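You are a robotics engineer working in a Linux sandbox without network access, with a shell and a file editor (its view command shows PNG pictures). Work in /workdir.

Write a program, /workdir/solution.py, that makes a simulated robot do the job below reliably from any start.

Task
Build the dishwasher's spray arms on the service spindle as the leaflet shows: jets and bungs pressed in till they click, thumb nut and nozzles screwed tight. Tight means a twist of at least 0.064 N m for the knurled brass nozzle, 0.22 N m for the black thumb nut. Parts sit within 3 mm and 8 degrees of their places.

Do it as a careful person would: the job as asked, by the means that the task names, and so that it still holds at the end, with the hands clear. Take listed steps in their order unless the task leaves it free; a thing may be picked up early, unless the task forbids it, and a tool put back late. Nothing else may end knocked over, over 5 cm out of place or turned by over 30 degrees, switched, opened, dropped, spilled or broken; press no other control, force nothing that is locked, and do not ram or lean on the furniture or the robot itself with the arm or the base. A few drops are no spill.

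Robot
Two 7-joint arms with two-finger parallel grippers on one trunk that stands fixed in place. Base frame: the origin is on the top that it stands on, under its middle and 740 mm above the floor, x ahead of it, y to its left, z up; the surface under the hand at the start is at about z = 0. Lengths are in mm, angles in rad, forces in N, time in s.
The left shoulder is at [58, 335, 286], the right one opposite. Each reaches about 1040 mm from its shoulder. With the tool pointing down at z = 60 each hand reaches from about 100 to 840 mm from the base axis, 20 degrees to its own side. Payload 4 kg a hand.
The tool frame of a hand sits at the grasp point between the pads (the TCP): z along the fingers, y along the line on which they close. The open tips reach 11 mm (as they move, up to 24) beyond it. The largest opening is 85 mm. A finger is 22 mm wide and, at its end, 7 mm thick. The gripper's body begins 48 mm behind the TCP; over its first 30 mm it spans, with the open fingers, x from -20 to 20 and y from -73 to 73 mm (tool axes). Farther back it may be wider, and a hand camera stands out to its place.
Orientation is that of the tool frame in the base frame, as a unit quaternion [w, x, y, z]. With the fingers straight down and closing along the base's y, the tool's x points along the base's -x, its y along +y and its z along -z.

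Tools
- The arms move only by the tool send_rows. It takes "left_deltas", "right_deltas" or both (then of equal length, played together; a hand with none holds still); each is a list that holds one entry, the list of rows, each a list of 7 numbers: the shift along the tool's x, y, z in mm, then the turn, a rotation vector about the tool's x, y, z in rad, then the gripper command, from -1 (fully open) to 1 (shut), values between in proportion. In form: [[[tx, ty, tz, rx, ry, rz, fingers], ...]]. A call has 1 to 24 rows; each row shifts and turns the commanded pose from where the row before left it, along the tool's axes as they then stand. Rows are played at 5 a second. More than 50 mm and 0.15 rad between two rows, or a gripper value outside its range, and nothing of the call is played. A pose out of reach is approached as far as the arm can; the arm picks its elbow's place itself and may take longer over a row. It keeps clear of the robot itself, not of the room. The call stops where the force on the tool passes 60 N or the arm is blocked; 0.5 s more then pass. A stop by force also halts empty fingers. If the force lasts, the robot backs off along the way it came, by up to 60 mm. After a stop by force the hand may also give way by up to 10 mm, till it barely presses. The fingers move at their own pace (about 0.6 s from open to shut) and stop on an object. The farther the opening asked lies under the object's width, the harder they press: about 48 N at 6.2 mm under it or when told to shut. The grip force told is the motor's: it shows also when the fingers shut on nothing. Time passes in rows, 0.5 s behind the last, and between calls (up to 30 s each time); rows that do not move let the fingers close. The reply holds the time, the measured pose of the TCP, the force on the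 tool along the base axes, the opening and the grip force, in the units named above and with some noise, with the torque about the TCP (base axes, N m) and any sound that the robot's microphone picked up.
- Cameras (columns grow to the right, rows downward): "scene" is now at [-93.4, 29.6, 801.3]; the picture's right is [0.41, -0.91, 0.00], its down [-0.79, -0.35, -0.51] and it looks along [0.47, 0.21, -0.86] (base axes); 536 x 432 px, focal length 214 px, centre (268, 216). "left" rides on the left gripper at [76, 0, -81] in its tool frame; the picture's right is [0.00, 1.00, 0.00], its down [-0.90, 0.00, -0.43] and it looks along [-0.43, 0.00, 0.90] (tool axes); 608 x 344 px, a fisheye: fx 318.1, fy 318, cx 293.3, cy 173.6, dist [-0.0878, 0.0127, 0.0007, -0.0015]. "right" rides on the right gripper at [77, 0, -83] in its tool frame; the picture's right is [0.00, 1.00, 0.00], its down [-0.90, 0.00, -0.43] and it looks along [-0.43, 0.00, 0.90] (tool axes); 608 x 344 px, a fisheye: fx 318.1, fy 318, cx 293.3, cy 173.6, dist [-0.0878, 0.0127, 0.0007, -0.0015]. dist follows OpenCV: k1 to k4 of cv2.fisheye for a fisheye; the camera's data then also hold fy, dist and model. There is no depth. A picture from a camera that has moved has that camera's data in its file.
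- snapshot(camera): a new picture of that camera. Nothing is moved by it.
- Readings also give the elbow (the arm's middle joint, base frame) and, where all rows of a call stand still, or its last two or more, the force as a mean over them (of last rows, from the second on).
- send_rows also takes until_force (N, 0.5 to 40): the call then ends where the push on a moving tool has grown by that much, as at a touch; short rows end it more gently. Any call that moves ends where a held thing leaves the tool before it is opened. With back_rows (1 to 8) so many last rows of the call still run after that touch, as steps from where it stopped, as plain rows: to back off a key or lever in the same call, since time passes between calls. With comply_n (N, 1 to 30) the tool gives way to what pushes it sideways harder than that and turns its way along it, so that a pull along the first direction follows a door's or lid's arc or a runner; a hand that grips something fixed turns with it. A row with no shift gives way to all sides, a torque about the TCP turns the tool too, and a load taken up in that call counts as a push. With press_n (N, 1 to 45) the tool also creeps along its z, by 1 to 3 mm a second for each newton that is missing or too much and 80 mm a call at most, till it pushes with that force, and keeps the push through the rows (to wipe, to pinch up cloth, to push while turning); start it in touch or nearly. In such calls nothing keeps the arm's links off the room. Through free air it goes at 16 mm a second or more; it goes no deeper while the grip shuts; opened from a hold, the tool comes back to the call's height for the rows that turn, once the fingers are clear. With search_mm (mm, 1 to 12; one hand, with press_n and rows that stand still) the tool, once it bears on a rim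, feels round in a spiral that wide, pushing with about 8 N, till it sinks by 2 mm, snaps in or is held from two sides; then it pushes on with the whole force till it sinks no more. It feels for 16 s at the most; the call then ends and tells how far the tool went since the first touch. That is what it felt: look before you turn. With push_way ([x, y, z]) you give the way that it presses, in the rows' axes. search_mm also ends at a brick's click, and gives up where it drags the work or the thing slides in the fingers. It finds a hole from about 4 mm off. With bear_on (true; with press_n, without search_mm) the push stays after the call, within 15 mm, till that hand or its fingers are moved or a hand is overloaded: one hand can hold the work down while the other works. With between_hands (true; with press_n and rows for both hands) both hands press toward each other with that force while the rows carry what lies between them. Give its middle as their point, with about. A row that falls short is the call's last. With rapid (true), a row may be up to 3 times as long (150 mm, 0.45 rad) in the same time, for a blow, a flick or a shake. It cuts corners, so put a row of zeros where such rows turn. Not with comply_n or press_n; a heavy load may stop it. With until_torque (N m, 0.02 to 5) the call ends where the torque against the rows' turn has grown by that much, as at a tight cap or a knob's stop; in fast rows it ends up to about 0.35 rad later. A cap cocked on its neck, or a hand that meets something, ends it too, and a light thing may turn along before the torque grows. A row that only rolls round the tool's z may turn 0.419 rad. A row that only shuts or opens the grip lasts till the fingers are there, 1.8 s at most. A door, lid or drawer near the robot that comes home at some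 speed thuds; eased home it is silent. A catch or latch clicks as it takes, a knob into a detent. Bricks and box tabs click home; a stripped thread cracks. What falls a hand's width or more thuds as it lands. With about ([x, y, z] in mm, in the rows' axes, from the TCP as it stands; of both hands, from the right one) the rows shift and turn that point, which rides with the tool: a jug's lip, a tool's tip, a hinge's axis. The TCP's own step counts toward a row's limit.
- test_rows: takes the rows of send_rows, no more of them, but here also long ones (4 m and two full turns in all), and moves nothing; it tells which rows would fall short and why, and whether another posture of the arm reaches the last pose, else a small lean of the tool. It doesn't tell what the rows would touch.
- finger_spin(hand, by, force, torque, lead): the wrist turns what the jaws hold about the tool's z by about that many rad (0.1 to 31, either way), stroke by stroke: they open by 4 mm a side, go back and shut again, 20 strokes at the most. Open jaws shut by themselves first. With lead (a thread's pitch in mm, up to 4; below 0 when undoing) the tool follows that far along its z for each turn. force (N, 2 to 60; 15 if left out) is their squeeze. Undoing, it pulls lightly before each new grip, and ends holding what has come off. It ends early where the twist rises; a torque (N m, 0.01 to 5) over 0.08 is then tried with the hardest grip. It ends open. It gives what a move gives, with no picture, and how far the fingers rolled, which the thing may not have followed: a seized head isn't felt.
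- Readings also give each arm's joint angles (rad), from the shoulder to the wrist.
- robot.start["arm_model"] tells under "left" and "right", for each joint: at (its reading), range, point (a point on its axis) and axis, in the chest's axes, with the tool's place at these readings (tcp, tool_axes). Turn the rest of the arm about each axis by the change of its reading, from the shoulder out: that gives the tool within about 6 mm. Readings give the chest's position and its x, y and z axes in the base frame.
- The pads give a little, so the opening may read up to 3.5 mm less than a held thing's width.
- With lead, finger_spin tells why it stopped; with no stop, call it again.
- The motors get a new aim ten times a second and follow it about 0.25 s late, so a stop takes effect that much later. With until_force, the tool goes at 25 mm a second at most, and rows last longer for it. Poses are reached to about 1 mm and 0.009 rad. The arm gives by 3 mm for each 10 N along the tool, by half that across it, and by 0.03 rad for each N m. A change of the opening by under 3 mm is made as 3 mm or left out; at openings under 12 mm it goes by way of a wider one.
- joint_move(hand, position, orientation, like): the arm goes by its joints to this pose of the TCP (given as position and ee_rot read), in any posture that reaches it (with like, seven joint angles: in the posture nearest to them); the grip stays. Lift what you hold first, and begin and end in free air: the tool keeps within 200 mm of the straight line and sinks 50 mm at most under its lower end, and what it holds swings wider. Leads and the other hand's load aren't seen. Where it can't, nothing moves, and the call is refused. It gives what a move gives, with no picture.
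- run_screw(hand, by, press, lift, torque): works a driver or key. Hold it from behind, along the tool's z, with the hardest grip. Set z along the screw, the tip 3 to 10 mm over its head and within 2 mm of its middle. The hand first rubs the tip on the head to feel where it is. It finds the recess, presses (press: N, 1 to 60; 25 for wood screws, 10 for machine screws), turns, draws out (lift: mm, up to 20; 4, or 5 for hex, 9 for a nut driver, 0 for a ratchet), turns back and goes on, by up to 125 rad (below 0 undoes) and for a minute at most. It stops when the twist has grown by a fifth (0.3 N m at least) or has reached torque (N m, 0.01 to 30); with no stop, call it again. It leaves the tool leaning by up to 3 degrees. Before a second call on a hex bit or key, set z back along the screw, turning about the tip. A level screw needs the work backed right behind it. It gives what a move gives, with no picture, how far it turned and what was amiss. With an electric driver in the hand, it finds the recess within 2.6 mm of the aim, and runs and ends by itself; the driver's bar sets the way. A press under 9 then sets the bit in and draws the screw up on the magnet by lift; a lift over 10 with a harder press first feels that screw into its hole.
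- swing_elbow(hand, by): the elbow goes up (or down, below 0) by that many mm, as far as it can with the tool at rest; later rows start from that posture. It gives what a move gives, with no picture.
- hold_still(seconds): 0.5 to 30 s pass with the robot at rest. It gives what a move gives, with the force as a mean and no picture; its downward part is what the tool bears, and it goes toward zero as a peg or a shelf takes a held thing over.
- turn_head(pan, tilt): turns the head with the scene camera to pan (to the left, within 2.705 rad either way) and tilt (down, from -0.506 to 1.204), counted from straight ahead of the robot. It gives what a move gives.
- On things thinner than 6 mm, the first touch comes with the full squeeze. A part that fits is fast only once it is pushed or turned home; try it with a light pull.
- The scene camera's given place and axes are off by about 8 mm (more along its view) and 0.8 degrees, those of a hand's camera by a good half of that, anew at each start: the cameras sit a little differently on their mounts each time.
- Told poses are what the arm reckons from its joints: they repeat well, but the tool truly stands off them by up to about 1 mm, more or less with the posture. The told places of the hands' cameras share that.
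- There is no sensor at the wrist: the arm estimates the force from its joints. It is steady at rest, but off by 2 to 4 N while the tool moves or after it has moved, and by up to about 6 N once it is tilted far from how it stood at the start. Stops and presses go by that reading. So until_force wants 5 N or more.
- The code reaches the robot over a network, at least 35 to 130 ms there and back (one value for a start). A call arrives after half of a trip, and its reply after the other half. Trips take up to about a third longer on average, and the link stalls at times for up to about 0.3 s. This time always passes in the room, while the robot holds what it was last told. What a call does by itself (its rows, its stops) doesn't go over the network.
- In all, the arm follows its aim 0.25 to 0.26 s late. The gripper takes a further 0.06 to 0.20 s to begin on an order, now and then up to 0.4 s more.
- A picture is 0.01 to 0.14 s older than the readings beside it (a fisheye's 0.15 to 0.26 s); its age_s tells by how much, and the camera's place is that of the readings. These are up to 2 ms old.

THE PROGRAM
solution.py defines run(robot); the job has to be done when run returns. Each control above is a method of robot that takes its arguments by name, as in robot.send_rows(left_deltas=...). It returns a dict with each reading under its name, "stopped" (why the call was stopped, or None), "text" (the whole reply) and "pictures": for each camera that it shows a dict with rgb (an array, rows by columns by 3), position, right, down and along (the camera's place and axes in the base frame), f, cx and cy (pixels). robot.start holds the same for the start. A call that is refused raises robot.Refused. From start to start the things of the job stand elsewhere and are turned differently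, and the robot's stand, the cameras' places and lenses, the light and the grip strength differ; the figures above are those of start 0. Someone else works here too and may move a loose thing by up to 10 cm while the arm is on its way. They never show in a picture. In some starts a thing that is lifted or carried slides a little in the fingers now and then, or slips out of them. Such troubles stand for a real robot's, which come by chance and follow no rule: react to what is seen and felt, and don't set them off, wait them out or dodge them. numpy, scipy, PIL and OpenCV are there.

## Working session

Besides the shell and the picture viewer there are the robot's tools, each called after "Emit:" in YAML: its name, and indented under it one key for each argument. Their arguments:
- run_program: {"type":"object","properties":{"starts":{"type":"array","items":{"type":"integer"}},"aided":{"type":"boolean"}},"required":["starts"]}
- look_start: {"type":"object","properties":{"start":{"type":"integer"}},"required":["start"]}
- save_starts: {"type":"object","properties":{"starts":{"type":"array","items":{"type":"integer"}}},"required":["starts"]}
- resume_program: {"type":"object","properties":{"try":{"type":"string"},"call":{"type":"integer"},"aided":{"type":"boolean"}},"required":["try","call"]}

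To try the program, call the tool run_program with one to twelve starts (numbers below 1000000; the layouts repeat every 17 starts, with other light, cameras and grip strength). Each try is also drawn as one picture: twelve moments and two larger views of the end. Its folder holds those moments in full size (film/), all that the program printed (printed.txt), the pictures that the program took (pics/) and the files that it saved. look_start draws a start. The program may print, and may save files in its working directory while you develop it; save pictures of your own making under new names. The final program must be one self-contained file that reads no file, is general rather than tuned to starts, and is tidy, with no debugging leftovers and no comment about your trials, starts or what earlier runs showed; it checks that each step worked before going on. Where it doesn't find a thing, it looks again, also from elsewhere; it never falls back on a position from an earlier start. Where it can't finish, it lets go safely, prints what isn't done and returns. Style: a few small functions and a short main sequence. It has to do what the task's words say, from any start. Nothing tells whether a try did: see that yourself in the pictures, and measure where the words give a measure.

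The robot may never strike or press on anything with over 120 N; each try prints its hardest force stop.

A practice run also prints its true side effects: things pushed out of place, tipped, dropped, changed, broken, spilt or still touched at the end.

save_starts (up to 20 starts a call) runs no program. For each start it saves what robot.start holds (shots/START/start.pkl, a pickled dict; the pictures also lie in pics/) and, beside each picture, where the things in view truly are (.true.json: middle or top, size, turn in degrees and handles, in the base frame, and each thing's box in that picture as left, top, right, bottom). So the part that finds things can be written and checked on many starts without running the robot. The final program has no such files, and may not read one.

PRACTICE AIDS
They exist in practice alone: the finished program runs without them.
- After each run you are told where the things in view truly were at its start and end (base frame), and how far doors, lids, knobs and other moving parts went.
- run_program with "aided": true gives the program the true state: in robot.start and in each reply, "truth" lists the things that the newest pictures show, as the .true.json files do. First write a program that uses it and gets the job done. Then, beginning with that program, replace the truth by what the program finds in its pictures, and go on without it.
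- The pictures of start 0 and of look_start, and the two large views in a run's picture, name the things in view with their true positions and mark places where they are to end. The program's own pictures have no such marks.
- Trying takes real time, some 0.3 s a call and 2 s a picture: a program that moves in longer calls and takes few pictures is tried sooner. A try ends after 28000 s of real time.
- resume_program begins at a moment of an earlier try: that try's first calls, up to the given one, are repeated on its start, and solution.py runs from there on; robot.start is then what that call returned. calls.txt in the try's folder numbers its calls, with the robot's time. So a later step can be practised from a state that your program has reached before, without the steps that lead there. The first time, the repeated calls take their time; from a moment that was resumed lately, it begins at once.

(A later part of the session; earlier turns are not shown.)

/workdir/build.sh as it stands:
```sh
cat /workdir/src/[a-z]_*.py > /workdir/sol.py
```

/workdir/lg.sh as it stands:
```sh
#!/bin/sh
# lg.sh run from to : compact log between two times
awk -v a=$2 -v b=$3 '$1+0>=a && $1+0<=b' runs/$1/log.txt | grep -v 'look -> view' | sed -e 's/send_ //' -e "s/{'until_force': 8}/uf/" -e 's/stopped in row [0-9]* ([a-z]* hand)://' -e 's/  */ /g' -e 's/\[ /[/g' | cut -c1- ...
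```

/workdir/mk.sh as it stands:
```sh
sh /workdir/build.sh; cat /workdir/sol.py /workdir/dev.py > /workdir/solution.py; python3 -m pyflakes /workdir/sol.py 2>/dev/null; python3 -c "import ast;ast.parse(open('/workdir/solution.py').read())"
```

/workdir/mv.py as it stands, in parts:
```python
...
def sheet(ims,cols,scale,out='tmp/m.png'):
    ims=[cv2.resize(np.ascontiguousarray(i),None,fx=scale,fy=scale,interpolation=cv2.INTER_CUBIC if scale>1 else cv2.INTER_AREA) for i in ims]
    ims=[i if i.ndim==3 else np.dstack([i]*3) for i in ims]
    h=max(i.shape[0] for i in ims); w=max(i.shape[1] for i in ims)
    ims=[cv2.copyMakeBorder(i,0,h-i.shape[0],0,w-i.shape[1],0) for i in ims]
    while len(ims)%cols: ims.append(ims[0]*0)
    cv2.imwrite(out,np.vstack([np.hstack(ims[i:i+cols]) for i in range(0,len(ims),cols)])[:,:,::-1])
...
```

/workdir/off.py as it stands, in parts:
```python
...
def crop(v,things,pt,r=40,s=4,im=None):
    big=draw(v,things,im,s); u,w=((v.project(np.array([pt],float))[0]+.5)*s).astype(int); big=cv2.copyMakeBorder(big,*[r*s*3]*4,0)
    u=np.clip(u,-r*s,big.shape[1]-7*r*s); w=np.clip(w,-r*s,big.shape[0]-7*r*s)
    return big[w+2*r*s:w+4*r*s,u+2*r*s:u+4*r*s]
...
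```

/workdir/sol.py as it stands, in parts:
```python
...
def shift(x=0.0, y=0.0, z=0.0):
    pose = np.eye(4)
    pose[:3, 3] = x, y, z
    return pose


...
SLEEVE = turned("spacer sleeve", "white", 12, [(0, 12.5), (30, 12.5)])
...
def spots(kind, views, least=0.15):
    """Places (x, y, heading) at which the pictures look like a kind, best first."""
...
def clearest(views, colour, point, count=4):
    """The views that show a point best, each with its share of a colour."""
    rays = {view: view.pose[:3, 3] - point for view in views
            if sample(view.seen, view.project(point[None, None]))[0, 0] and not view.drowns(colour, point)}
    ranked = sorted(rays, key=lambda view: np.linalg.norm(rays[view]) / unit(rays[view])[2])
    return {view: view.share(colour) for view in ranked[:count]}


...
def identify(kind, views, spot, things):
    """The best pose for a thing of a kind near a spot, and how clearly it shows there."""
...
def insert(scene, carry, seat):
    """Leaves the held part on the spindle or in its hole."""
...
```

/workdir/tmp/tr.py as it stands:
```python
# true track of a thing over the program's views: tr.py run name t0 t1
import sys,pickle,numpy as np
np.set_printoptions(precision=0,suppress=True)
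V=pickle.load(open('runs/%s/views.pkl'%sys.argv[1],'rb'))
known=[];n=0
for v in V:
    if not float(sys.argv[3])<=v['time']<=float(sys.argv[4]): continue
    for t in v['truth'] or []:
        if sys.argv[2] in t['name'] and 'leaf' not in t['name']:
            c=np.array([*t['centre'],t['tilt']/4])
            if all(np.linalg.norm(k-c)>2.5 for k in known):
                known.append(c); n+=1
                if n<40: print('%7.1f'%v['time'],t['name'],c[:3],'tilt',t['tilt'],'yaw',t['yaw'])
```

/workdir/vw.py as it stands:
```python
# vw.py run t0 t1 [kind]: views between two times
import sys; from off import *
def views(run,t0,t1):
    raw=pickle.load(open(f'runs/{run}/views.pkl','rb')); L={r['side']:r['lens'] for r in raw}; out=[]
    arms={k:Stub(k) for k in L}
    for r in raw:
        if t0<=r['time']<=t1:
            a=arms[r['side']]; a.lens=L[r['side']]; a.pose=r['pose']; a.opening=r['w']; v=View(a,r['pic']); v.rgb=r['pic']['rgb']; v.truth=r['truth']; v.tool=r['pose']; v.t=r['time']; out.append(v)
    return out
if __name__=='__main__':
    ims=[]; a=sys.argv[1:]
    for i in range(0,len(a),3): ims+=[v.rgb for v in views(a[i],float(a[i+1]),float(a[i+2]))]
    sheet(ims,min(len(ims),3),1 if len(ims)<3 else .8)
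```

```bash
cd /workdir; cat tmp/v1.py | head -30; cat > tmp/q5.py <<'E'
import sys,re,os; sys.path.insert(0,'/workdir')
from vw import *
V=views('036_start50',0,349)
print(len(V), spots(SLEEVE,V)[:8])
for s in spots(SLEEVE,V)[:8]:
    p,sc=identify(SLEEVE,V,s,[]); print(np.round(s),p[:3,3].round(),p[2,2].round(1),round(sc,2))
p,sc=identify(SLEEVE,V,(201,-127,0),[]); print(p[:3,3],p[2,2],sc)
P=shift(201,-127,0); ims=[crop(v,[(SLEEVE,P)],[201,-127,15],30,4) for v in clearest(V,'white',np.array([201,-127,11.]),6)]
sheet(ims,6,1)
E
python3 tmp/q5.py
```

```text
# survey detection on the pictures of whole runs, against the truth told at the start
import sys,re; sys.path.insert(0,'/workdir')
from vw import *
import json
for run in sys.argv[1:]:
    L=open(f'runs/{run}/log.txt').read(); t=float(re.search(r'([\d.]+) survey ->',L)[1]); V=views(run,0,t)
    old=re.findall(r'^      (\D+) \[(.*?)\] tilt (\d+) hd (\S+)',L,re.M)
    sc=Scene([]); find_stand(sc,V); sc.set_clutter(clutter(V,sc.things))
    for v in V: v.hide(sc.fixtures)
    t0=time.time()
    for kind,count in STOCK.items(): sc.things+=detect(kind,count,V,sc.things,partial(in_work_area,sc,sc.stand.middle,np.inf))
    out=[]
    for n,p,tl,hd in old:
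        p=np.array(p.split(),float); c=min((x for x in sc.things if x.kind.name==n),key=lambda x:np.linalg.norm(x.middle-p),default=None)
        if c is None: out.append(f'{n} MISSING'); continue
        h=heading(-c.pose[:3,2]); d=np.linalg.norm(c.middle-p); dh=abs((h-float(hd)+180)%360-180)*(c.kind.round and int(tl)>45)
        if d>1.2 or dh>8: out.append('%s %s d %.1f hd %s->%.0f'%(n,p,d,hd,h))
    print(run,len(old),len(sc.things),out,'%.0fs'%(time.time()-t0))
18 [(np.float64(206.0), np.float64(-124.0), 0), (np.float64(474.0), np.float64(-602.0), 0), (np.float64(252.0), np.float64(-10.0), 0), (np.float64(218.0), np.float64(278.0), 0), (np.float64(474.0), np.float64(-628.0), 0), (np.float64(490.0), np.float64(-498.0), 0), (np.float64(490.0), np.float64(-558.0), 0), (np.float64(490.0), np.float64(-522.0), 0)]
[ 206. -124.    0.] [ 203. -126.   -0.] 1.0 0.69
[ 474. -602.    0.] [ 475. -598.   -0.] 1.0 0.43
[252. -10.   0.] [253. -11.  -0.] 1.0 0.39
[218. 278.   0.] [217. 279.   0.] 1.0 0.36
[ 474. -628.    0.] [ 476. -647.   12.] -0.0 0.38
[ 490. -498.    0.] [ 481. -522.   12.] -0.0 0.51
[ 490. -558.    0.] [ 492. -563.   -0.] 1.0 0.43
[ 490. -522.    0.] [ 482. -542.   12.] -0.0 0.43
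[ 203.42 -126.01   -0.03] 0.9999999895747594 0.6846551104461205
```

View /workdir/tmp/m.png

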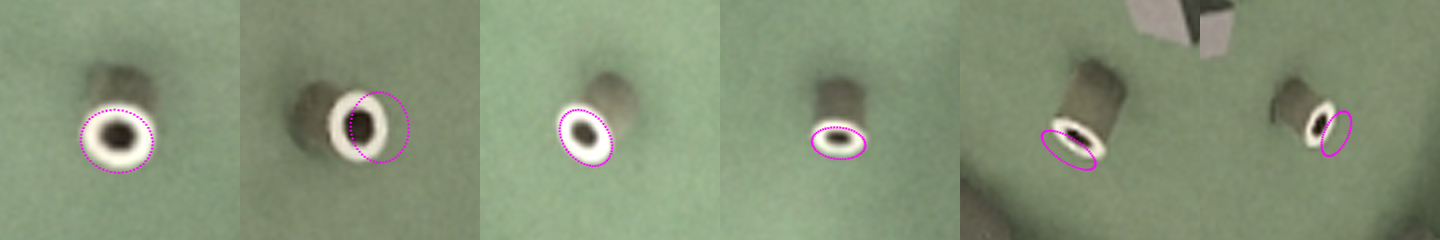

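```bash
cd /workdir; grep -A20 "survey ->" runs/036_start50/log.txt | cut -c1-130 | tail -20; grep -A20 "survey ->" runs/033_start50/log.txt | grep "left'\|stand\|sleeve"; python3 - <<'E'
import sys; sys.path.insert(0,'/workdir')
from vw import *
V=views('036_start50',0,349)
print([(v.arm.side[0],round(v.t)) for v in V]); print([(v.arm.side[0],round(v.t)) for v in clearest(V,'white',np.array([201,-127,11.]),6)])
E
```

```text
      stand [408.2 170.7   4. ] tilt 0 hd 0.0
      big block [340.3 426.2   7.1] tilt 0 hd -0.1
      small block [455.9 -54.    7.1] tilt 0 hd -0.0
      wash arm [234.3 131.4  20.6] tilt 90 hd -83.3
      rinse arm [ 358.3 -159.2    6.9] tilt 0 hd -76.3
      jet [156.9 374.3   8. ] tilt 90 hd 175.1
      jet [266.8 332.6   8. ] tilt 90 hd -105.2
      jet [180.7  86.2   8. ] tilt 90 hd -179.1
      jet [274.4 -63.    8. ] tilt 90 hd -74.7
      jet [126.8 166.7   8. ] tilt 90 hd -41.8
      jet [473.7 402.5   8. ] tilt 90 hd -38.9
      bung [217.8 464.6  11. ] tilt 0 hd 33.7
      bung [322.  491.9  11. ] tilt 0 hd 175.9
      nozzle [ 448.2 -152.     9.4] tilt 90 hd -150.0
      nozzle [ 510.7 -217.3    9.3] tilt 90 hd -148.2
      bearing ring [ 192.7 -132.9    4.5] tilt 0 hd 155.2
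      thumb nut [505.1  29.4   9. ] tilt 0 hd -6.4
[('left', array([ 0.4, -2.1, -9.5])), ('right', array([ 2. , -1.9,  5. ]))] (16.9s)
  348.9 lost ['spacer sleeve']
  348.9 fit_part ('wash arm', 0, 0)
      stand [408.2 170.7   4. ] tilt 0 hd 0.1
      spacer sleeve [ 203.3 -126.1   15. ] tilt 0 hd -136.5
[('left', array([-0.2, -2.6, -8.9])), ('right', array([ 1.7, -1.1,  4.8]))] (15.1s)
[('l', 270), ('l', 272), ('l', 275), ('l', 278), ('l', 281), ('l', 284), ('l', 292), ('l', 296), ('l', 301), ('l', 306), ('r', 315), ('r', 319), ('r', 322), ('r', 325), ('r', 333), ('r', 338), ('r', 344), ('r', 349)]
[('r', 325), ('l', 284), ('r', 315), ('r', 322), ('l', 292), ('l', 270)]
```

```bash
cd /workdir; sh mk.sh; cp -r src tmp/src_037
tail -3 solution.py | cut -c1-100
```

```text
    try: _run(_Proxy(robot))
    except Exception: _log(_tb.format_exc()); raise
    finally: _pk.dump(_S['views'], open('views.pkl', 'wb')); print('time %.0f, cpu %.0f' % (_S['t'],
```

Emit:
run_program:
  starts: [100,101,102,103,104,105,106,107,108,109,110,111]

```text
start 100: the program ran to its end; ended at 3566 s after 1399 calls; force stops 0; side effects: none; picture: runs/037_start100/film.png
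truly, at the start (base frame, mm): bearing ring middle [244.0, 167.0, 5.0], turned 44.0 degrees; grey wash arm middle [255.0, 370.0, 11.0], turned -90.0 degrees; spacer sleeve middle [199.0, 242.0, 15.0], turned 70.0 degrees; steel rinse arm middle [479.0, -21.0, 7.0], turned 25.0 degrees; blue jet middle [183.0, 468.0, 8.0], turned -60.0 degrees; blue jet middle [437.0, 458.0, 16.0], turned 65.0 degrees; blue jet middle [452.0, 571.0, 8.0], turned 43.0 degrees; blue jet middle [148.0, 512.0, 8.0], turned 78.0 degrees; blue jet middle [540.0, 649.0, 8.0], turned -179.0 degrees; blue jet middle [334.0, 482.0, 10.0], turned -153.0 degrees; red bung middle [523.0, 398.0, 11.0], turned -29.0 degrees; red bung middle [171.0, 380.0, 11.0], turned 82.0 degrees; knurled brass nozzle middle [159.0, 288.0, 10.0], turned 38.0 degrees; knurled brass nozzle middle [506.0, 290.0, 10.0], turned -129.0 degrees; black thumb nut middle [372.0, 114.0, 9.0], turned 178.0 degrees; short divider middle [335.0, -118.0, 36.0], turned 0.0 degrees
truly, at the end (base frame, mm): grey wash arm middle [390.0, 370.0, 48.0], turned -90.0 degrees; spacer sleeve middle [391.0, 370.0, 74.0], turned -3.0 degrees; steel rinse arm middle [390.0, 370.0, 96.0], turned 0.0 degrees; blue jet middle [390.0, 290.0, 63.0], turned -53.0 degrees; blue jet middle [390.0, 415.0, 63.0], turned 97.0 degrees; blue jet middle [389.0, 257.0, 63.0], turned -56.0 degrees; blue jet middle [390.0, 325.0, 63.0], turned -59.0 degrees; red bung middle [389.0, 224.0, 61.0], turned 76.0 degrees; knurled brass nozzle middle [306.0, 370.0, 112.0], turned 1.0 degrees; black thumb nut middle [390.0, 370.0, 112.0], turned 150.0 degrees; orange beaker middle [262.0, -713.0, 40.0], turned 0.0 degrees; orange beaker middle [262.0,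 -625.0, 40.0], turned 0.0 degrees; orange beaker middle [350.0, -713.0, 40.0], turned 0.0 degrees; orange beaker middle [350.0, -625.0, 40.0], turned 0.0 degrees; orange beaker middle [438.0, -713.0, 40.0], turned 0.0 degrees; orange beaker middle [438.0, -625.0, 40.0], turned 0.0 degrees
444 setback: the jet slipped
554 setback: the jet does not lie as it did
678 setback: the jet slipped
1436 setback: the nozzle does not lie as it did
1466 setback: the nozzle slipped
1728 setback: the nozzle does not screw tight
1742 setback: the nozzle is not on its thread
1967 setback: a nozzle is not to be found
2194 setback: a nozzle is not to be found
2426 setback: the nozzle does not lie as it did
2657 setback: a nozzle is not to be found
2899 setback: the fingers missed the nozzle
3122 setback: a nozzle is not to be found
3351 setback: the nozzle does not lie as it did
3559 setback: a nozzle is not to be found
Stopped, as a nozzle is not to be found. Not done: nozzle
time 3566, cpu 132

start 101: the program ran to its end; ended at 1557 s after 628 calls; force stops 0; side effects: none; picture: runs/037_start101/film.png
truly, at the start (base frame, mm): bearing ring middle [558.0, -79.0, 5.0], turned -143.0 degrees; grey wash arm middle [268.0, 130.0, 11.0], turned -87.0 degrees; spacer sleeve middle [201.0, -127.0, 15.0], turned -120.0 degrees; steel rinse arm middle [357.0, -162.0, 7.0], turned -76.0 degrees; blue jet middle [267.0, 332.0, 8.0], turned -107.0 degrees; blue jet middle [274.0, -64.0, 8.0], turned -74.0 degrees; blue jet middle [126.0, 166.0, 8.0], turned -43.0 degrees; blue jet middle [474.0, 402.0, 8.0], turned -38.0 degrees; blue jet middle [157.0, 374.0, 8.0], turned 174.0 degrees; blue jet middle [403.0, 258.0, 16.0], turned -47.0 degrees; red bung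 middle [218.0, 464.0, 11.0], turned -147.0 degrees; red bung middle [321.0, 491.0, 11.0], turned 39.0 degrees; knurled brass nozzle middle [387.0, 67.0, 18.0], turned 149.0 degrees; knurled brass nozzle middle [361.0, 18.0, 18.0], turned 130.0 degrees; black thumb nut middle [504.0, 28.0, 9.0], turned 127.0 degrees; spray arm leaflet middle [658.0, 181.0, 133.0], turned -92.0 degrees
truly, at the end (base frame, mm): grey wash arm middle [390.0, 170.0, 48.0], turned -90.0 degrees; spacer sleeve middle [390.0, 170.0, 74.0], turned 32.0 degrees; steel rinse arm middle [390.0, 170.0, 96.0], turned 0.0 degrees; blue jet middle [390.0, 90.0, 63.0], turned -109.0 degrees; blue jet middle [390.0, 125.0, 63.0], turned -51.0 degrees; blue jet middle [389.0, 57.0, 63.0], turned -99.0 degrees; blue jet middle [391.0, 250.0, 63.0], turned 47.0 degrees; blue jet middle [391.0, 283.0, 63.0], turned 48.0 degrees; blue jet middle [390.0, 215.0, 63.0], turned 38.0 degrees; red bung middle [389.0, 24.0, 61.0], turned -138.0 degrees; red bung middle [391.0, 316.0, 61.0], turned -39.0 degrees; knurled brass nozzle middle [473.0, 170.0, 109.0], turned 112.0 degrees; knurled brass nozzle middle [307.0, 171.0, 109.0], turned -64.0 degrees; black thumb nut middle [390.0, 170.0, 112.0], turned 142.0 degrees; orange beaker middle [262.0, -825.0, 40.0], turned 0.0 degrees; small blue beaker rack middle [312.0, -620.0, 57.0], turned -90.0 degrees
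290 setback: the jet slipped
778 setback: the spacer sleeve slipped
793 setback: no hand gets at the spacer sleeve
1226 setback: the nozzle does not lie as it did
time 1557, cpu 154

start 102: the program ran to its end; ended at 1412 s after 558 calls; force stops 0; side effects: none; picture: runs/037_start102/film.png
truly, at the start (base frame, mm): bearing ring middle [505.0, -30.0, 5.0], turned 156.0 degrees; grey wash arm middle [245.0, 311.0, 11.0], turned -92.0 degrees; spacer sleeve middle [319.0, 129.0, 15.0], turned 95.0 degrees; steel rinse arm middle [293.0, 27.0, 7.0], turned -21.0 degrees; blue jet middle [306.0, 262.0, 8.0], turned 116.0 degrees; blue jet middle [325.0, 358.0, 8.0], turned 77.0 degrees; blue jet middle [249.0, 657.0, 8.0], turned -9.0 degrees; blue jet middle [515.0, 487.0, 8.0], turned -127.0 degrees; blue jet middle [445.0, 602.0, 8.0], turned 141.0 degrees; blue jet middle [444.0, 381.0, 16.0], turned -174.0 degrees; red bung middle [473.0, 541.0, 11.0], turned -35.0 degrees; red bung middle [156.0, 381.0, 11.0], turned 125.0 degrees; knurled brass nozzle middle [304.0, 189.0, 10.0], turned 9.0 degrees; knurled brass nozzle middle [406.0, 280.0, 18.0], turned -176.0 degrees; black thumb nut middle [182.0, 153.0, 9.0], turned -86.0 degrees; spray arm leaflet middle [647.0, 258.0, 133.0], turned -90.0 degrees
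truly, at the end (base frame, mm): grey wash arm middle [390.0, 320.0, 48.0], turned -90.0 degrees; spacer sleeve middle [390.0, 320.0, 74.0], turned 34.0 degrees; steel rinse arm middle [390.0, 320.0, 96.0], turned 0.0 degrees; blue jet middle [390.0, 433.0, 63.0], turned 119.0 degrees; blue jet middle [390.0, 400.0, 63.0], turned 81.0 degrees; blue jet middle [390.0, 365.0, 63.0], turned 80.0 degrees; red bung middle [389.0, 466.0, 61.0], turned -40.0 degrees; knurled brass nozzle middle [473.0, 320.0, 109.0], turned 83.0 degrees; knurled brass nozzle middle [307.0, 320.0, 109.0], turned 2.0 degrees; black thumb nut middle [390.0, 320.0, 112.0], turned -106.0 degrees; orange beaker middle [262.0, -675.0, 40.0], turned 0.0 degrees; orange beaker middle [262.0, -763.0, 40.0], turned 0.0 degrees; orange beaker middle [350.0, -675.0, 40.0], turned 0.0 degrees; orange beaker middle [350.0, -763.0, 40.0], turned 0.0 degrees; orange beaker middle [438.0, -675.0, 40.0], turned 0.0 degrees; orange beaker middle [438.0, -763.0, 40.0], turned 0.0 degrees
566 setback: the jet does not lie as it did
1248 setback: the nozzle does not lie as it did
time 1412, cpu 64

start 103: the program ran to its end; ended at 1557 s after 610 calls; force stops 0; side effects: none; picture: runs/037_start103/film.png
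truly, at the start (base frame, mm): bearing ring middle [395.0, -112.0, 5.0], turned -52.0 degrees; grey wash arm middle [210.0, 134.0, 11.0], turned -86.0 degrees; spacer sleeve middle [279.0, 108.0, 15.0], turned 171.0 degrees; steel rinse arm middle [311.0, -192.0, 7.0], turned 90.0 degrees; blue jet middle [302.0, 234.0, 8.0], turned 123.0 degrees; blue jet middle [273.0, 544.0, 8.0], turned 40.0 degrees; blue jet middle [418.0, 278.0, 16.0], turned -94.0 degrees; blue jet middle [295.0, 331.0, 8.0], turned -122.0 degrees; blue jet middle [441.0, 207.0, 16.0], turned 14.0 degrees; blue jet middle [425.0, 99.0, 16.0], turned 98.0 degrees; red bung middle [384.0, 547.0, 11.0], turned -129.0 degrees; red bung middle [190.0, 375.0, 11.0], turned 110.0 degrees; knurled brass nozzle middle [422.0, -26.0, 9.0], turned 105.0 degrees; knurled brass nozzle middle [386.0, -223.0, 10.0], turned 164.0 degrees; black thumb nut middle [317.0, -42.0, 9.0], turned 148.0 degrees; short divider middle [335.0, -318.0, 36.0], turned 0.0 degrees
truly, at the end (base frame, mm): grey wash arm middle [390.0, 170.0, 48.0], turned -90.0 degrees; steel rinse arm middle [390.0, 170.0, 96.0], turned 179.0 degrees; blue jet middle [390.0, 90.0, 63.0], turned -109.0 degrees; blue jet middle [390.0, 215.0, 63.0], turned 133.0 degrees; blue jet middle [390.0, 283.0, 63.0], turned 59.0 degrees; blue jet middle [390.0, 250.0, 63.0], turned 48.0 degrees; red bung middle [390.0, 317.0, 61.0], turned -164.0 degrees; knurled brass nozzle middle [307.0, 171.0, 109.0], turned 102.0 degrees; knurled brass nozzle middle [473.0, 170.0, 109.0], turned 87.0 degrees; black thumb nut middle [390.0, 170.0, 112.0], turned 179.0 degrees; orange beaker middle [262.0, -825.0, 40.0], turned 0.0 degrees; small blue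 beaker rack middle [312.0, -620.0, 57.0], turned -90.0 degrees; orange beaker middle [350.0, -825.0, 40.0], turned 0.0 degrees; orange beaker middle [262.0, -913.0, 40.0], turned 0.0 degrees; orange beaker middle [438.0, -825.0, 40.0], turned 0.0 degrees; orange beaker middle [350.0, -913.0, 40.0], turned 0.0 degrees
272 setback: the wash arm does not lie as it did
947 setback: the thumb nut does not go down
time 1557, cpu 83

start 104: the program ran to its end; ended at 1460 s after 581 calls; force stops 0; side effects: none; picture: runs/037_start104/film.png
truly, at the start (base frame, mm): bearing ring middle [512.0, -237.0, 5.0], turned 132.0 degrees; grey wash arm middle [198.0, 127.0, 11.0], turned -127.0 degrees; spacer sleeve middle [117.0, -223.0, 15.0], turned 91.0 degrees; steel rinse arm middle [329.0, -236.0, 7.0], turned 57.0 degrees; blue jet middle [405.0, 156.0, 16.0], turned 179.0 degrees; blue jet middle [350.0, 247.0, 8.0], turned -7.0 degrees; blue jet middle [489.0, 320.0, 8.0], turned -126.0 degrees; blue jet middle [283.0, 417.0, 8.0], turned 119.0 degrees; blue jet middle [422.0, 109.0, 16.0], turned 30.0 degrees; blue jet middle [520.0, 277.0, 8.0], turned 174.0 degrees; red bung middle [179.0, 382.0, 11.0], turned -91.0 degrees; red bung middle [200.0, 325.0, 11.0], turned -154.0 degrees; knurled brass nozzle middle [298.0, -80.0, 10.0], turned 161.0 degrees; knurled brass nozzle middle [522.0, 180.0, 10.0], turned 109.0 degrees; black thumb nut middle [238.0, -59.0, 9.0], turned -175.0 degrees; spray arm leaflet middle [656.0, 60.0, 133.0], turned -92.0 degrees
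truly, at the end (base frame, mm): grey wash arm middle [390.0, 70.0, 48.0], turned 90.0 degrees; spacer sleeve middle [390.0, 70.0, 74.0], turned 90.0 degrees; steel rinse arm middle [390.0, 70.0, 96.0], turned 0.0 degrees; blue jet middle [390.0, 25.0, 63.0], turned -70.0 degrees; blue jet middle [390.0, -43.0, 63.0], turned -170.0 degrees; blue jet middle [390.0, -10.0, 63.0], turned 140.0 degrees; blue jet middle [390.0, 183.0, 63.0], turned 79.0 degrees; red bung middle [390.0, -76.0, 61.0], turned -82.0 degrees; knurled brass nozzle middle [307.0, 70.0, 109.0], turned 65.0 degrees; knurled brass nozzle middle [473.0, 70.0, 109.0], turned -134.0 degrees; black thumb nut middle [390.0, 70.0, 112.0], turned -97.0 degrees; small blue beaker rack middle [312.0, -720.0, 57.0], turned -90.0 degrees; long divider middle [335.0, -522.0, 36.0], turned 0.0 degrees; orange beaker middle [262.0, -925.0, 40.0], turned 0.0 degrees; orange beaker middle [350.0, -925.0, 40.0], turned 0.0 degrees; short divider middle [335.0, -470.0, 36.0], turned 0.0 degrees
418 setback: the jet slipped
868 setback: the rinse arm slipped
time 1460, cpu 76

start 105: the program ran to its end; ended at 742 s after 221 calls; force stops 0; side effects: none; picture: runs/037_start105/film.png
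truly, at the start (base frame, mm): bearing ring middle [253.0, -77.0, 5.0], turned 86.0 degrees; grey wash arm middle [170.0, 116.0, 11.0], turned -60.0 degrees; spacer sleeve middle [361.0, -279.0, 15.0], turned -112.0 degrees; steel rinse arm middle [472.0, -316.0, 7.0], turned 97.0 degrees; blue jet middle [465.0, 385.0, 8.0], turned 125.0 degrees; blue jet middle [474.0, 303.0, 8.0], turned -59.0 degrees; blue jet middle [515.0, 150.0, 8.0], turned -138.0 degrees; blue jet middle [233.0, 303.0, 8.0], turned 123.0 degrees; blue jet middle [425.0, 14.0, 16.0], turned 69.0 degrees; blue jet middle [497.0, 197.0, 8.0], turned -4.0 degrees; red bung middle [157.0, 351.0, 11.0], turned -125.0 degrees; red bung middle [356.0, 425.0, 11.0], turned 132.0 degrees; knurled brass nozzle middle [242.0, -196.0, 10.0], turned 41.0 degrees; knurled brass nozzle middle [403.0, -173.0, 9.0], turned 178.0 degrees; black thumb nut middle [206.0, -290.0, 9.0], turned 156.0 degrees; short divider middle [335.0, -418.0, 36.0], turned 0.0 degrees
truly, at the end (base frame, mm): bearing ring middle [390.0, 70.0, 33.0], turned 143.0 degrees; grey wash arm middle [303.0, 114.0, 11.0], turned -82.0 degrees; spacer sleeve middle [361.0, -279.0, 15.0], turned -112.0 degrees; steel rinse arm middle [472.0, -316.0, 7.0], turned 97.0 degrees; blue jet middle [474.0, 303.0, 8.0], turned -59.0 degrees; blue jet middle [515.0, 150.0, 8.0], turned -138.0 degrees; blue jet middle [233.0, 303.0, 8.0], turned 123.0 degrees; blue jet middle [233.0, 172.0, 8.0], turned 121.0 degrees; blue jet middle [497.0, 197.0, 8.0], turned -4.0 degrees; red bung middle [157.0, 351.0, 11.0], turned -125.0 degrees; red bung middle [356.0, 425.0, 11.0], turned 132.0 degrees; knurled brass nozzle middle [242.0, -196.0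, 10.0], turned 41.0 degrees; knurled brass nozzle middle [403.0, -173.0, 9.0], turned 178.0 degrees; black thumb nut middle [206.0, -290.0, 9.0], turned 156.0 degrees; small blue beaker rack middle [312.0, -720.0, 57.0], turned -90.0 degrees; long divider middle [335.0, -522.0, 36.0], turned 0.0 degrees
213 setback: the wash arm does not go down
258 setback: the wash arm slipped
293 setback: no free way for the right arm
327 setback: no hand gets at the wash arm
408 setback: no hand gets at the wash arm
454 setback: no hand gets at the wash arm
497 setback: no hand gets at the wash arm
537 setback: no hand gets at the wash arm
575 setback: no hand gets at the wash arm
616 setback: no hand gets at the wash arm
657 setback: no hand gets at the wash arm
706 setback: no hand gets at the wash arm
Stopped, as no hand gets at the wash arm. Not done: wash arm, jet, jet, jet, jet, jet, jet, bung, bung, spacer sleeve, rinse arm, thumb nut, nozzle, nozzle
time 742, cpu 1033

start 106: the program ran to its end; ended at 1435 s after 589 calls; force stops 0; side effects: none; picture: runs/037_start106/film.png
truly, at the start (base frame, mm): bearing ring middle [135.0, 34.0, 5.0], turned 47.0 degrees; grey wash arm middle [150.0, 137.0, 11.0], turned 7.0 degrees; spacer sleeve middle [482.0, -356.0, 15.0], turned 115.0 degrees; steel rinse arm middle [221.0, -163.0, 7.0], turned -83.0 degrees; blue jet middle [362.0, 226.0, 16.0], turned 127.0 degrees; blue jet middle [371.0, 119.0, 16.0], turned 81.0 degrees; blue jet middle [308.0, 440.0, 8.0], turned -71.0 degrees; blue jet middle [239.0, 218.0, 8.0], turned -103.0 degrees; blue jet middle [164.0, 251.0, 8.0], turned -78.0 degrees; blue jet middle [264.0, 59.0, 8.0], turned 76.0 degrees; red bung middle [355.0, 382.0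, 11.0], turned 147.0 degrees; red bung middle [225.0, 375.0, 10.0], turned -105.0 degrees; knurled brass nozzle middle [518.0, 158.0, 10.0], turned 178.0 degrees; knurled brass nozzle middle [313.0, -34.0, 10.0], turned -137.0 degrees; black thumb nut middle [156.0, -91.0, 9.0], turned 170.0 degrees; spray arm leaflet middle [653.0, 56.0, 133.0], turned -91.0 degrees
truly, at the end (base frame, mm): grey wash arm middle [390.0, 70.0, 48.0], turned -90.0 degrees; spacer sleeve middle [390.0, 70.0, 74.0], turned -127.0 degrees; steel rinse arm middle [390.0, 70.0, 96.0], turned 0.0 degrees; blue jet middle [390.0, 25.0, 63.0], turned -17.0 degrees; blue jet middle [390.0, -10.0, 63.0], turned -51.0 degrees; blue jet middle [389.0, -43.0, 63.0], turned -131.0 degrees; red bung middle [391.0, 216.0, 61.0], turned 29.0 degrees; red bung middle [389.0, -76.0, 62.0], turned -142.0 degrees; knurled brass nozzle middle [473.0, 70.0, 109.0], turned 71.0 degrees; knurled brass nozzle middle [307.0, 70.0, 109.0], turned -152.0 degrees; black thumb nut middle [390.0, 70.0, 112.0], turned 165.0 degrees; small blue beaker rack middle [312.0, -720.0, 57.0], turned -90.0 degrees; long divider middle [335.0, -522.0, 36.0], turned 0.0 degrees; orange beaker middle [262.0, -925.0, 40.0], turned 0.0 degrees; orange beaker middle [350.0, -925.0, 40.0], turned 0.0 degrees; short divider middle [335.0, -470.0, 36.0], turned 0.0 degrees
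215 setback: the wash arm does not lie as it did
343 setback: the jet does not lie as it did
time 1435, cpu 76

start 107: the program ran to its end; ended at 1342 s after 502 calls; force stops 0; side effects: none; picture: runs/037_start107/film.png
truly, at the start (base frame, mm): bearing ring middle [199.0, -173.0, 5.0], turned -158.0 degrees; grey wash arm middle [148.0, 63.0, 11.0], turned 96.0 degrees; spacer sleeve middle [236.0, 67.0, 15.0], turned -51.0 degrees; steel rinse arm middle [382.0, -291.0, 7.0], turned 108.0 degrees; blue jet middle [510.0, 277.0, 8.0], turned -61.0 degrees; blue jet middle [323.0, 154.0, 8.0], turned -101.0 degrees; blue jet middle [300.0, -38.0, 8.0], turned -48.0 degrees; blue jet middle [172.0, 271.0, 8.0], turned 151.0 degrees; blue jet middle [259.0, 249.0, 8.0], turned 93.0 degrees; blue jet middle [326.0, 222.0, 8.0], turned 50.0 degrees; red bung middle [493.0, 342.0, 11.0], turned -35.0 degrees; red bung middle [253.0, 422.0, 11.0], turned 88.0 degrees; knurled brass nozzle middle [484.0, -214.0, 10.0], turned -146.0 degrees; knurled brass nozzle middle [332.0, -134.0, 10.0], turned -52.0 degrees; black thumb nut middle [205.0, -256.0, 9.0], turned -137.0 degrees; spray arm leaflet middle [643.0, 155.0, 133.0], turned -92.0 degrees
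truly, at the end (base frame, mm): grey wash arm middle [390.0, 70.0, 48.0], turned -90.0 degrees; spacer sleeve middle [390.0, 69.0, 74.0], turned -8.0 degrees; steel rinse arm middle [390.0, 70.0, 96.0], turned 0.0 degrees; blue jet middle [390.0, -43.0, 63.0], turned -60.0 degrees; blue jet middle [390.0, 25.0, 63.0], turned -41.0 degrees; blue jet middle [390.0, -10.0, 63.0], turned -41.0 degrees; red bung middle [390.0, -76.0, 61.0], turned -119.0 degrees; red bung middle [390.0, 216.0, 62.0], turned 73.0 degrees; knurled brass nozzle middle [307.0, 69.0, 109.0], turned 62.0 degrees; knurled brass nozzle middle [473.0, 70.0, 109.0], turned -119.0 degrees; black thumb nut middle [390.0, 70.0, 112.0], turned -89.0 degrees; small blue beaker rack middle [312.0, -720.0, 57.0], turned -90.0 degrees; long divider middle [335.0, -522.0, 36.0], turned 0.0 degrees; orange beaker middle [262.0, -925.0, 40.0], turned 0.0 degrees; orange beaker middle [350.0, -925.0, 40.0], turned 0.0 degrees; short divider middle [335.0, -470.0, 36.0], turned 0.0 degrees
442 setback: the jet does not lie as it did
time 1342, cpu 67

start 108: the program ran to its end; ended at 1419 s after 576 calls; force stops 0; side effects: none; picture: runs/037_start108/film.png
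truly, at the start (base frame, mm): bearing ring middle [198.0, 680.0, 5.0], turned -49.0 degrees; grey wash arm middle [102.0, 517.0, 11.0], turned 159.0 degrees; spacer sleeve middle [473.0, 692.0, 15.0], turned -57.0 degrees; steel rinse arm middle [300.0, 311.0, 7.0], turned -92.0 degrees; blue jet middle [145.0, 900.0, 8.0], turned -29.0 degrees; blue jet middle [413.0, 685.0, 16.0], turned -60.0 degrees; blue jet middle [366.0, 554.0, 16.0], turned 152.0 degrees; blue jet middle [313.0, 573.0, 16.0], turned 49.0 degrees; blue jet middle [431.0, 863.0, 8.0], turned -128.0 degrees; blue jet middle [258.0, 651.0, 8.0], turned 65.0 degrees; red bung middle [166.0, 854.0, 11.0], turned 66.0 degrees; red bung middle [169.0, 774.0, 11.0], turned -9.0 degrees; knurled brass nozzle middle [381.0, 621.0, 18.0], turned 2.0 degrees; knurled brass nozzle middle [372.0, 714.0, 18.0], turned 94.0 degrees; black thumb nut middle [472.0, 333.0, 9.0], turned 10.0 degrees; long divider middle [285.0, 28.0, 36.0], turned 0.0 degrees
truly, at the end (base frame, mm): grey wash arm middle [340.0, 620.0, 48.0], turned 90.0 degrees; spacer sleeve middle [340.0, 620.0, 74.0], turned -67.0 degrees; steel rinse arm middle [340.0, 620.0, 96.0], turned 0.0 degrees; blue jet middle [340.0, 700.0, 63.0], turned 131.0 degrees; blue jet middle [340.0, 665.0, 63.0], turned 146.0 degrees; blue jet middle [340.0, 575.0, 63.0], turned -67.0 degrees; blue jet middle [340.0, 540.0, 63.0], turned 10.0 degrees; blue jet middle [340.0, 507.0, 63.0], turned -20.0 degrees; blue jet middle [340.0, 733.0, 63.0], turned 158.0 degrees; red bung middle [340.0, 474.0, 61.0], turned 109.0 degrees; red bung middle [340.0, 766.0, 61.0], turned 9.0 degrees; knurled brass nozzle middle [257.0, 619.0, 109.0], turned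 -105.0 degrees; knurled brass nozzle middle [423.0, 620.0, 109.0], turned 117.0 degrees; black thumb nut middle [340.0, 620.0, 112.0], turned 70.0 degrees; orange beaker middle [212.0, -463.0, 40.0], turned 0.0 degrees; orange beaker middle [300.0, -463.0, 40.0], turned 0.0 degrees
452 setback: the jet does not lie as it did
1212 setback: the nozzle does not lie as it did
time 1418, cpu 56

start 109: the program ran to its end; ended at 1550 s after 610 calls; force stops 0; side effects: none; picture: runs/037_start109/film.png
truly, at the start (base frame, mm): bearing ring middle [194.0, -336.0, 5.0], turned -109.0 degrees; grey wash arm middle [197.0, 0.0, 11.0], turned -84.0 degrees; spacer sleeve middle [290.0, -277.0, 15.0], turned 153.0 degrees; steel rinse arm middle [495.0, -336.0, 7.0], turned 30.0 degrees; blue jet middle [185.0, 249.0, 8.0], turned -117.0 degrees; blue jet middle [133.0, 264.0, 8.0], turned 96.0 degrees; blue jet middle [447.0, 365.0, 8.0], turned -74.0 degrees; blue jet middle [349.0, -16.0, 16.0], turned 28.0 degrees; blue jet middle [305.0, 49.0, 16.0], turned 143.0 degrees; blue jet middle [459.0, 54.0, 8.0], turned 15.0 degrees; red bung middle [78.0, 128.0, 11.0], turned 38.0 degrees; red bung middle [524.0, 277.0, 11.0], turned 164.0 degrees; knurled brass nozzle middle [99.0, -164.0, 10.0], turned 36.0 degrees; knurled brass nozzle middle [348.0, 50.0, 18.0], turned -7.0 degrees; black thumb nut middle [217.0, -235.0, 9.0], turned 73.0 degrees; spray arm leaflet middle [612.0, 9.0, 133.0], turned -90.0 degrees
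truly, at the end (base frame, mm): grey wash arm middle [340.0, 20.0, 48.0], turned -90.0 degrees; spacer sleeve middle [340.0, 19.0, 74.0], turned -167.0 degrees; steel rinse arm middle [340.0, 20.0, 96.0], turned 179.0 degrees; blue jet middle [340.0, -93.0, 63.0], turned -159.0 degrees; blue jet middle [340.0, -60.0, 63.0], turned -42.0 degrees; blue jet middle [340.0, -25.0, 63.0], turned -80.0 degrees; red bung middle [340.0, -126.0, 61.0], turned 114.0 degrees; knurled brass nozzle middle [257.0, 21.0, 109.0], turned 18.0 degrees; knurled brass nozzle middle [423.0, 20.0, 109.0], turned -114.0 degrees; black thumb nut middle [340.0, 20.0, 112.0], turned 76.0 degrees; small blue beaker rack middle [262.0, -770.0, 57.0], turned -90.0 degrees; long divider middle [285.0, -572.0, 36.0], turned 0.0 degrees; short divider middle [285.0, -520.0, 36.0], turned 0.0 degrees; short divider middle [285.0, -468.0, 36.0], turned 0.0 degrees; hold-down grid middle [425.0, -770.0, 14.0], turned -90.0 degrees; red locking cap middle [435.0, -590.0, 10.0], turned 0.0 degrees
1170 setback: the nozzle does not lie as it did
1346 setback: the nozzle does not lie as it did
1353 setback: no free way for the left arm
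1355 setback: no free way for the left arm
1356 setback: no free way for the left arm
1358 setback: no free way for the left arm
time 1550, cpu 87

start 110: the program ran to its end; ended at 1621 s after 679 calls; force stops 0; side effects: none; picture: runs/037_start110/film.png
truly, at the start (base frame, mm): bearing ring middle [330.0, -247.0, 5.0], turned -77.0 degrees; grey wash arm middle [255.0, -30.0, 11.0], turned -90.0 degrees; spacer sleeve middle [462.0, -308.0, 15.0], turned 178.0 degrees; steel rinse arm middle [228.0, -395.0, 7.0], turned -138.0 degrees; blue jet middle [169.0, 44.0, 8.0], turned 169.0 degrees; blue jet middle [511.0, 98.0, 8.0], turned 136.0 degrees; blue jet middle [293.0, 369.0, 8.0], turned 64.0 degrees; blue jet middle [472.0, 43.0, 16.0], turned -38.0 degrees; blue jet middle [256.0, 170.0, 8.0], turned -155.0 degrees; blue jet middle [304.0, 106.0, 8.0], turned -73.0 degrees; red bung middle [69.0, 133.0, 11.0], turned 54.0 degrees; red bung middle [95.0, 48.0, 11.0], turned 26.0 degrees; knurled brass nozzle middle [340.0, -62.0, 17.0], turned 71.0 degrees; knurled brass nozzle middle [167.0, -85.0, 10.0], turned 141.0 degrees; black thumb nut middle [509.0, -83.0, 9.0], turned 128.0 degrees; spray arm leaflet middle [656.0, -33.0, 133.0], turned -90.0 degrees
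truly, at the end (base frame, mm): grey wash arm middle [390.0, -30.0, 48.0], turned -90.0 degrees; spacer sleeve middle [390.0, -30.0, 74.0], turned -180.0 degrees; steel rinse arm middle [390.0, -30.0, 96.0], turned 180.0 degrees; blue jet middle [390.0, 50.0, 63.0], turned 39.0 degrees; blue jet middle [390.0, -110.0, 63.0], turned -40.0 degrees; blue jet middle [390.0, 15.0, 63.0], turned 152.0 degrees; blue jet middle [390.0, -143.0, 63.0], turned -36.0 degrees; blue jet middle [390.0, -75.0, 63.0], turned -41.0 degrees; red bung middle [390.0, 116.0, 61.0], turned -29.0 degrees; red bung middle [391.0, -175.0, 61.0], turned 42.0 degrees; knurled brass nozzle middle [473.0, -30.0, 109.0], turned -73.0 degrees; knurled brass nozzle middle [307.0, -30.0, 109.0], turned 1.0 degrees; black thumb nut middle [390.0, -30.0, 112.0], turned 135.0 degrees; long divider middle [335.0, -622.0, 36.0], turned 0.0 degrees; short divider middle [335.0, -570.0, 36.0], turned 0.0 degrees; small blue beaker rack middle [312.0, -820.0, 57.0], turned -90.0 degrees
172 setback: the bearing ring does not lie as it did
421 setback: the jet does not lie as it did
520 setback: the fingers missed the jet
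652 setback: the fingers do not get round the jet
678 setback: the fingers do not get round the jet
741 setback: the jet does not lie as it did
1463 setback: the nozzle does not lie as it did
time 1621, cpu 99

start 111: the program ran to its end; ended at 565 s after 292 calls; force stops 0; side effects: none; picture: runs/037_start111/film.png
truly, at the start (base frame, mm): bearing ring middle [297.0, 358.0, 5.0], turned -149.0 degrees; grey wash arm middle [161.0, 671.0, 11.0], turned -144.0 degrees; spacer sleeve middle [526.0, 332.0, 15.0], turned -143.0 degrees; steel rinse arm middle [400.0, 188.0, 7.0], turned 9.0 degrees; blue jet middle [505.0, 729.0, 8.0], turned -96.0 degrees; blue jet middle [194.0, 901.0, 8.0], turned 72.0 degrees; blue jet middle [385.0, 622.0, 16.0], turned 31.0 degrees; blue jet middle [514.0, 641.0, 8.0], turned -65.0 degrees; blue jet middle [578.0, 914.0, 8.0], turned 128.0 degrees; blue jet middle [429.0, 559.0, 16.0], turned 23.0 degrees; red bung middle [507.0, 574.0, 11.0], turned -150.0 degrees; red bung middle [507.0, 845.0, 11.0], turned 97.0 degrees; knurled brass nozzle middle [202.0, 452.0, 10.0], turned 146.0 degrees; knurled brass nozzle middle [430.0, 498.0, 18.0], turned -109.0 degrees; black thumb nut middle [269.0, 496.0, 9.0], turned -50.0 degrees; short divider middle [335.0, 30.0, 36.0], turned 0.0 degrees
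truly, at the end (base frame, mm): grey wash arm middle [390.0, 570.0, 48.0], turned 90.0 degrees; spacer sleeve middle [526.0, 332.0, 15.0], turned -143.0 degrees; steel rinse arm middle [400.0, 188.0, 7.0], turned 9.0 degrees; blue jet middle [391.0, 490.0, 63.0], turned -49.0 degrees; blue jet middle [390.0, 525.0, 63.0], turned -40.0 degrees; blue jet middle [624.0, 974.0, 8.0], turned 3.0 degrees; red bung middle [507.0, 574.0, 11.0], turned -150.0 degrees; red bung middle [507.0, 845.0, 11.0], turned 97.0 degrees; knurled brass nozzle middle [361.0, 298.0, 10.0], turned -61.0 degrees; black thumb nut middle [269.0, 496.0, 9.0], turned -50.0 degrees; orange beaker middle [262.0, -513.0, 40.0], turned 0.0 degrees; orange beaker middle [350.0, -513.0, 40.0], turned 0.0 degrees; orange beaker middle [438.0, -513.0, 40.0], turned 0.0 degrees; orange beaker middle [262.0, -425.0, 40.0], turned 0.0 degrees; orange beaker middle [350.0, -425.0, 40.0], turned 0.0 degrees
499 setback: the fingers missed the jet
517 setback: no free way for the left arm
522 setback: no free way for the left arm
525 setback: no free way for the left arm
529 setback: no free way for the left arm
533 setback: no free way for the left arm
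537 setback: no free way for the left arm
541 setback: no free way for the left arm
544 setback: no free way for the left arm
548 setback: no free way for the left arm
552 setback: no free way for the left arm
555 setback: no free way for the left arm
Stopped, as no free way for the left arm. Not done: jet, bung, bung, spacer sleeve, rinse arm, thumb nut, nozzle, nozzle
time 565, cpu 63
```

```bash
cd /workdir; ./lg.sh 037_start111 478 526 190; grep -A20 "survey ->" runs/037_start111/log.txt | cut -c1-130 | tail -20 | grep "jet\|left"
```

```text
 478.7 #260 l [389.8 682.9 164.1] F [-0.9 0.3 -1.6] w 0.0 g44 
 479.6 #261 l [390.2 681.8 175.6] F [-0.5 -0.6 -2.4] w 0.0 g44 
 480.4 #262 l [390.5 681.8 179. ] F [-0.1 -0.3 -2.2] w 0.0 g44 
 480.4 fit_part ('jet', 0, -113)
 480.4 plan_building -> None (0.6s)
 480.4 plan_moving -> jet [577.3 913.3 8. ] tilt 90 hd 122.7 by left tilt 40/40 grip 1.5 cost 2.3/3.8 spare 14/14 to [248.9 719.2 26.7] (1.0s)
 480.4 take [569.8 908.4 26.7]
 487.1 #263 joint l [569.3 908.7 172.7] F [0. -1.8 -2.7] w 0.0 g44 
 488.9 #264 l [570.4 907.8 72.6] F [1.6 -0.9 -2.2] w 38.1 g0 
 488.9 close_look -> jet [577.8 913. 8. ] tilt 90 hd 127.8 moved [0.4 -0.2 -0. ] (0.3s)
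 490.6 #266 l [571.1 907.7 55.5] F [1.4 -1.2 -2.1] w 38.1 g0 
 492.7 #267 l uf [569.7 907.9 26.4] F [1.6 -0.8 -2. ] w 38.1 g0 
 493.7 #268 l [570.5 907.4 26.4] F [1.4 -0.7 -2.3] w 20.7 g0 
 495.0 #269 l [570.5 907.4 26.4] F [1.5 -0.6 -2.3] w 18.0 g0 
 496.2 #270 l [570.5 907.4 26.4] F [1.5 -0.7 -2.3] w 15.0 g0 
 497.5 #271 l [570.5 907.5 26.4] F [1.5 -0.7 -2.4] w 10.9 g0 
 498.7 #272 l [570.5 907.4 26.4] F [1.5 -0.7 -2.3] w 38.1 g0 
 498.7 !! SETBACK the fingers missed the jet
 499.6 #273 l [570.6 907.2 39.4] F [0.6 -1.6 -4. ] w 38.1 g0 
 501.5 #274 l [570.6 906.7 172.8] F [0.1 -0.1 -3.1] w 38.1 g0 
 501.5 seek ('jet', array([577.8, 913. , 8. ]))
 503.4 #275 joint l [568. 905.9 334.1] F [0.8 -0.5 -2.5] w 38.1 g0 
 506.1 #276 joint l [293.5 944.1 46.5] F [0. -1. -0.6] w 38.1 g0 
 509.8 #277 joint l [504.6 887.1 211.3] F [-0.6 -0.3 -1.9] w 38.1 g0 
 510.6 #278 joint l [504.4 887.3 210.9] F [-0.5 -0.3 -1.9] w 38.1 g0 
 511.7 #279 l [504.3 887.2 211.2] F [-0.2 0. -1.8] w 85.3 g0 
 511.7 seek -> jet [623.7 973.3 8. ] tilt 90 hd 93.4 score 0.92 (0.5s)
 511.7 fit_part ('jet', 0, -113)
 511.7 plan_building -> None (0.6s)
 511.7 plan_moving -> None (0.3s)
 511.7 plan_moving -> jet [623.7 973.3 8. ] tilt 90 hd 93.4 by left tilt 55/55 grip 3.3 cost 4.1/6.6 spare 14/14 to [243.9 706.2 24. ] (1.0s)
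 511.7 take [611. 968.7 24. ]
 517.1 #281 l [503.7 887.6 260.7] F [0.9 -0.6 -1.8] w 85.3 g0 
 517.1 !! SETBACK no free way for the left arm
 517.1 fit_part ('jet', 0, -113)
 517.1 plan_building -> None (0.6s)
 517.1 plan_moving -> None (0.3s)
 517.1 plan_moving -> jet [623.7 973.3 8. ] tilt 90 hd 93.4 by left tilt 55/55 grip 3.3 cost 4.6/7.5 spare 14/14 to [243.9 706.2 24. ] (1.0s)
 517.1 take [611. 968.7 24. ]
 521.5 #282 l [503. 886.4 290.2] F [1.2 -0.9 -2.3] w 85.3 g0 left hand out of reach, approached as far as the arm can: row 2 (row 2: joint 4 at its end (1 is at the shoulder); short by 21.0 
 521.5 !! SETBACK no free way for the left arm
 521.5 fit_part ('jet', 0, -113)
 521.5 plan_building -> None (0.5s)
 521.5 plan_moving -> None (0.3s)
 521.5 plan_moving -> jet [623.7 973.3 8. ] tilt 90 hd 93.4 by left tilt 55/55 grip 3.3 cost 4.5/9.1 spare 14/14 to [243.9 706.2 24. ] (1.0s)
 521.5 take [611. 968.7 24. ]
 525.3 #283 l [502.9 886.4 290.1] F [1.2 -0.9 -2.4] w 85.3 g0 
 525.3 !! SETBACK no free way for the left arm
 525.3 fit_part ('jet', 0, -113)
 525.3 plan_building -> None (0.6s)
 525.3 plan_moving -> None (0.4s)
 525.3 plan_moving -> jet [623.7 973.3 8. ] tilt 90 hd 93.4 by left tilt 55/55 grip 3.3 cost 4.9/10.1 spare 14/14 to [243.9 706.2 24. ] (1.0s)
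 525.3 take [611. 968.7 24. ]
      jet [193.7 900.9   8. ] tilt 90 hd 73.2
      jet [505.1 727.9   8. ] tilt 90 hd -95.7
      jet [513.4 640.4   8. ] tilt 90 hd -65.4
      jet [384.8 621.3  16. ] tilt 90 hd 30.6
      jet [429.  558.3  16. ] tilt 90 hd 23.2
      jet [577.3 913.3   8. ] tilt 90 hd 122.7
[('left', array([-2.8, -4.4, -2.1]))] (12.3s)
   53.3 plan_moving -> jet [384.8 621.3  16. ] tilt 90 hd 30.6 by left tilt 10/10 grip 0.2 cost 0.7/2.7 spare 14/14 to [268.8 599.
```

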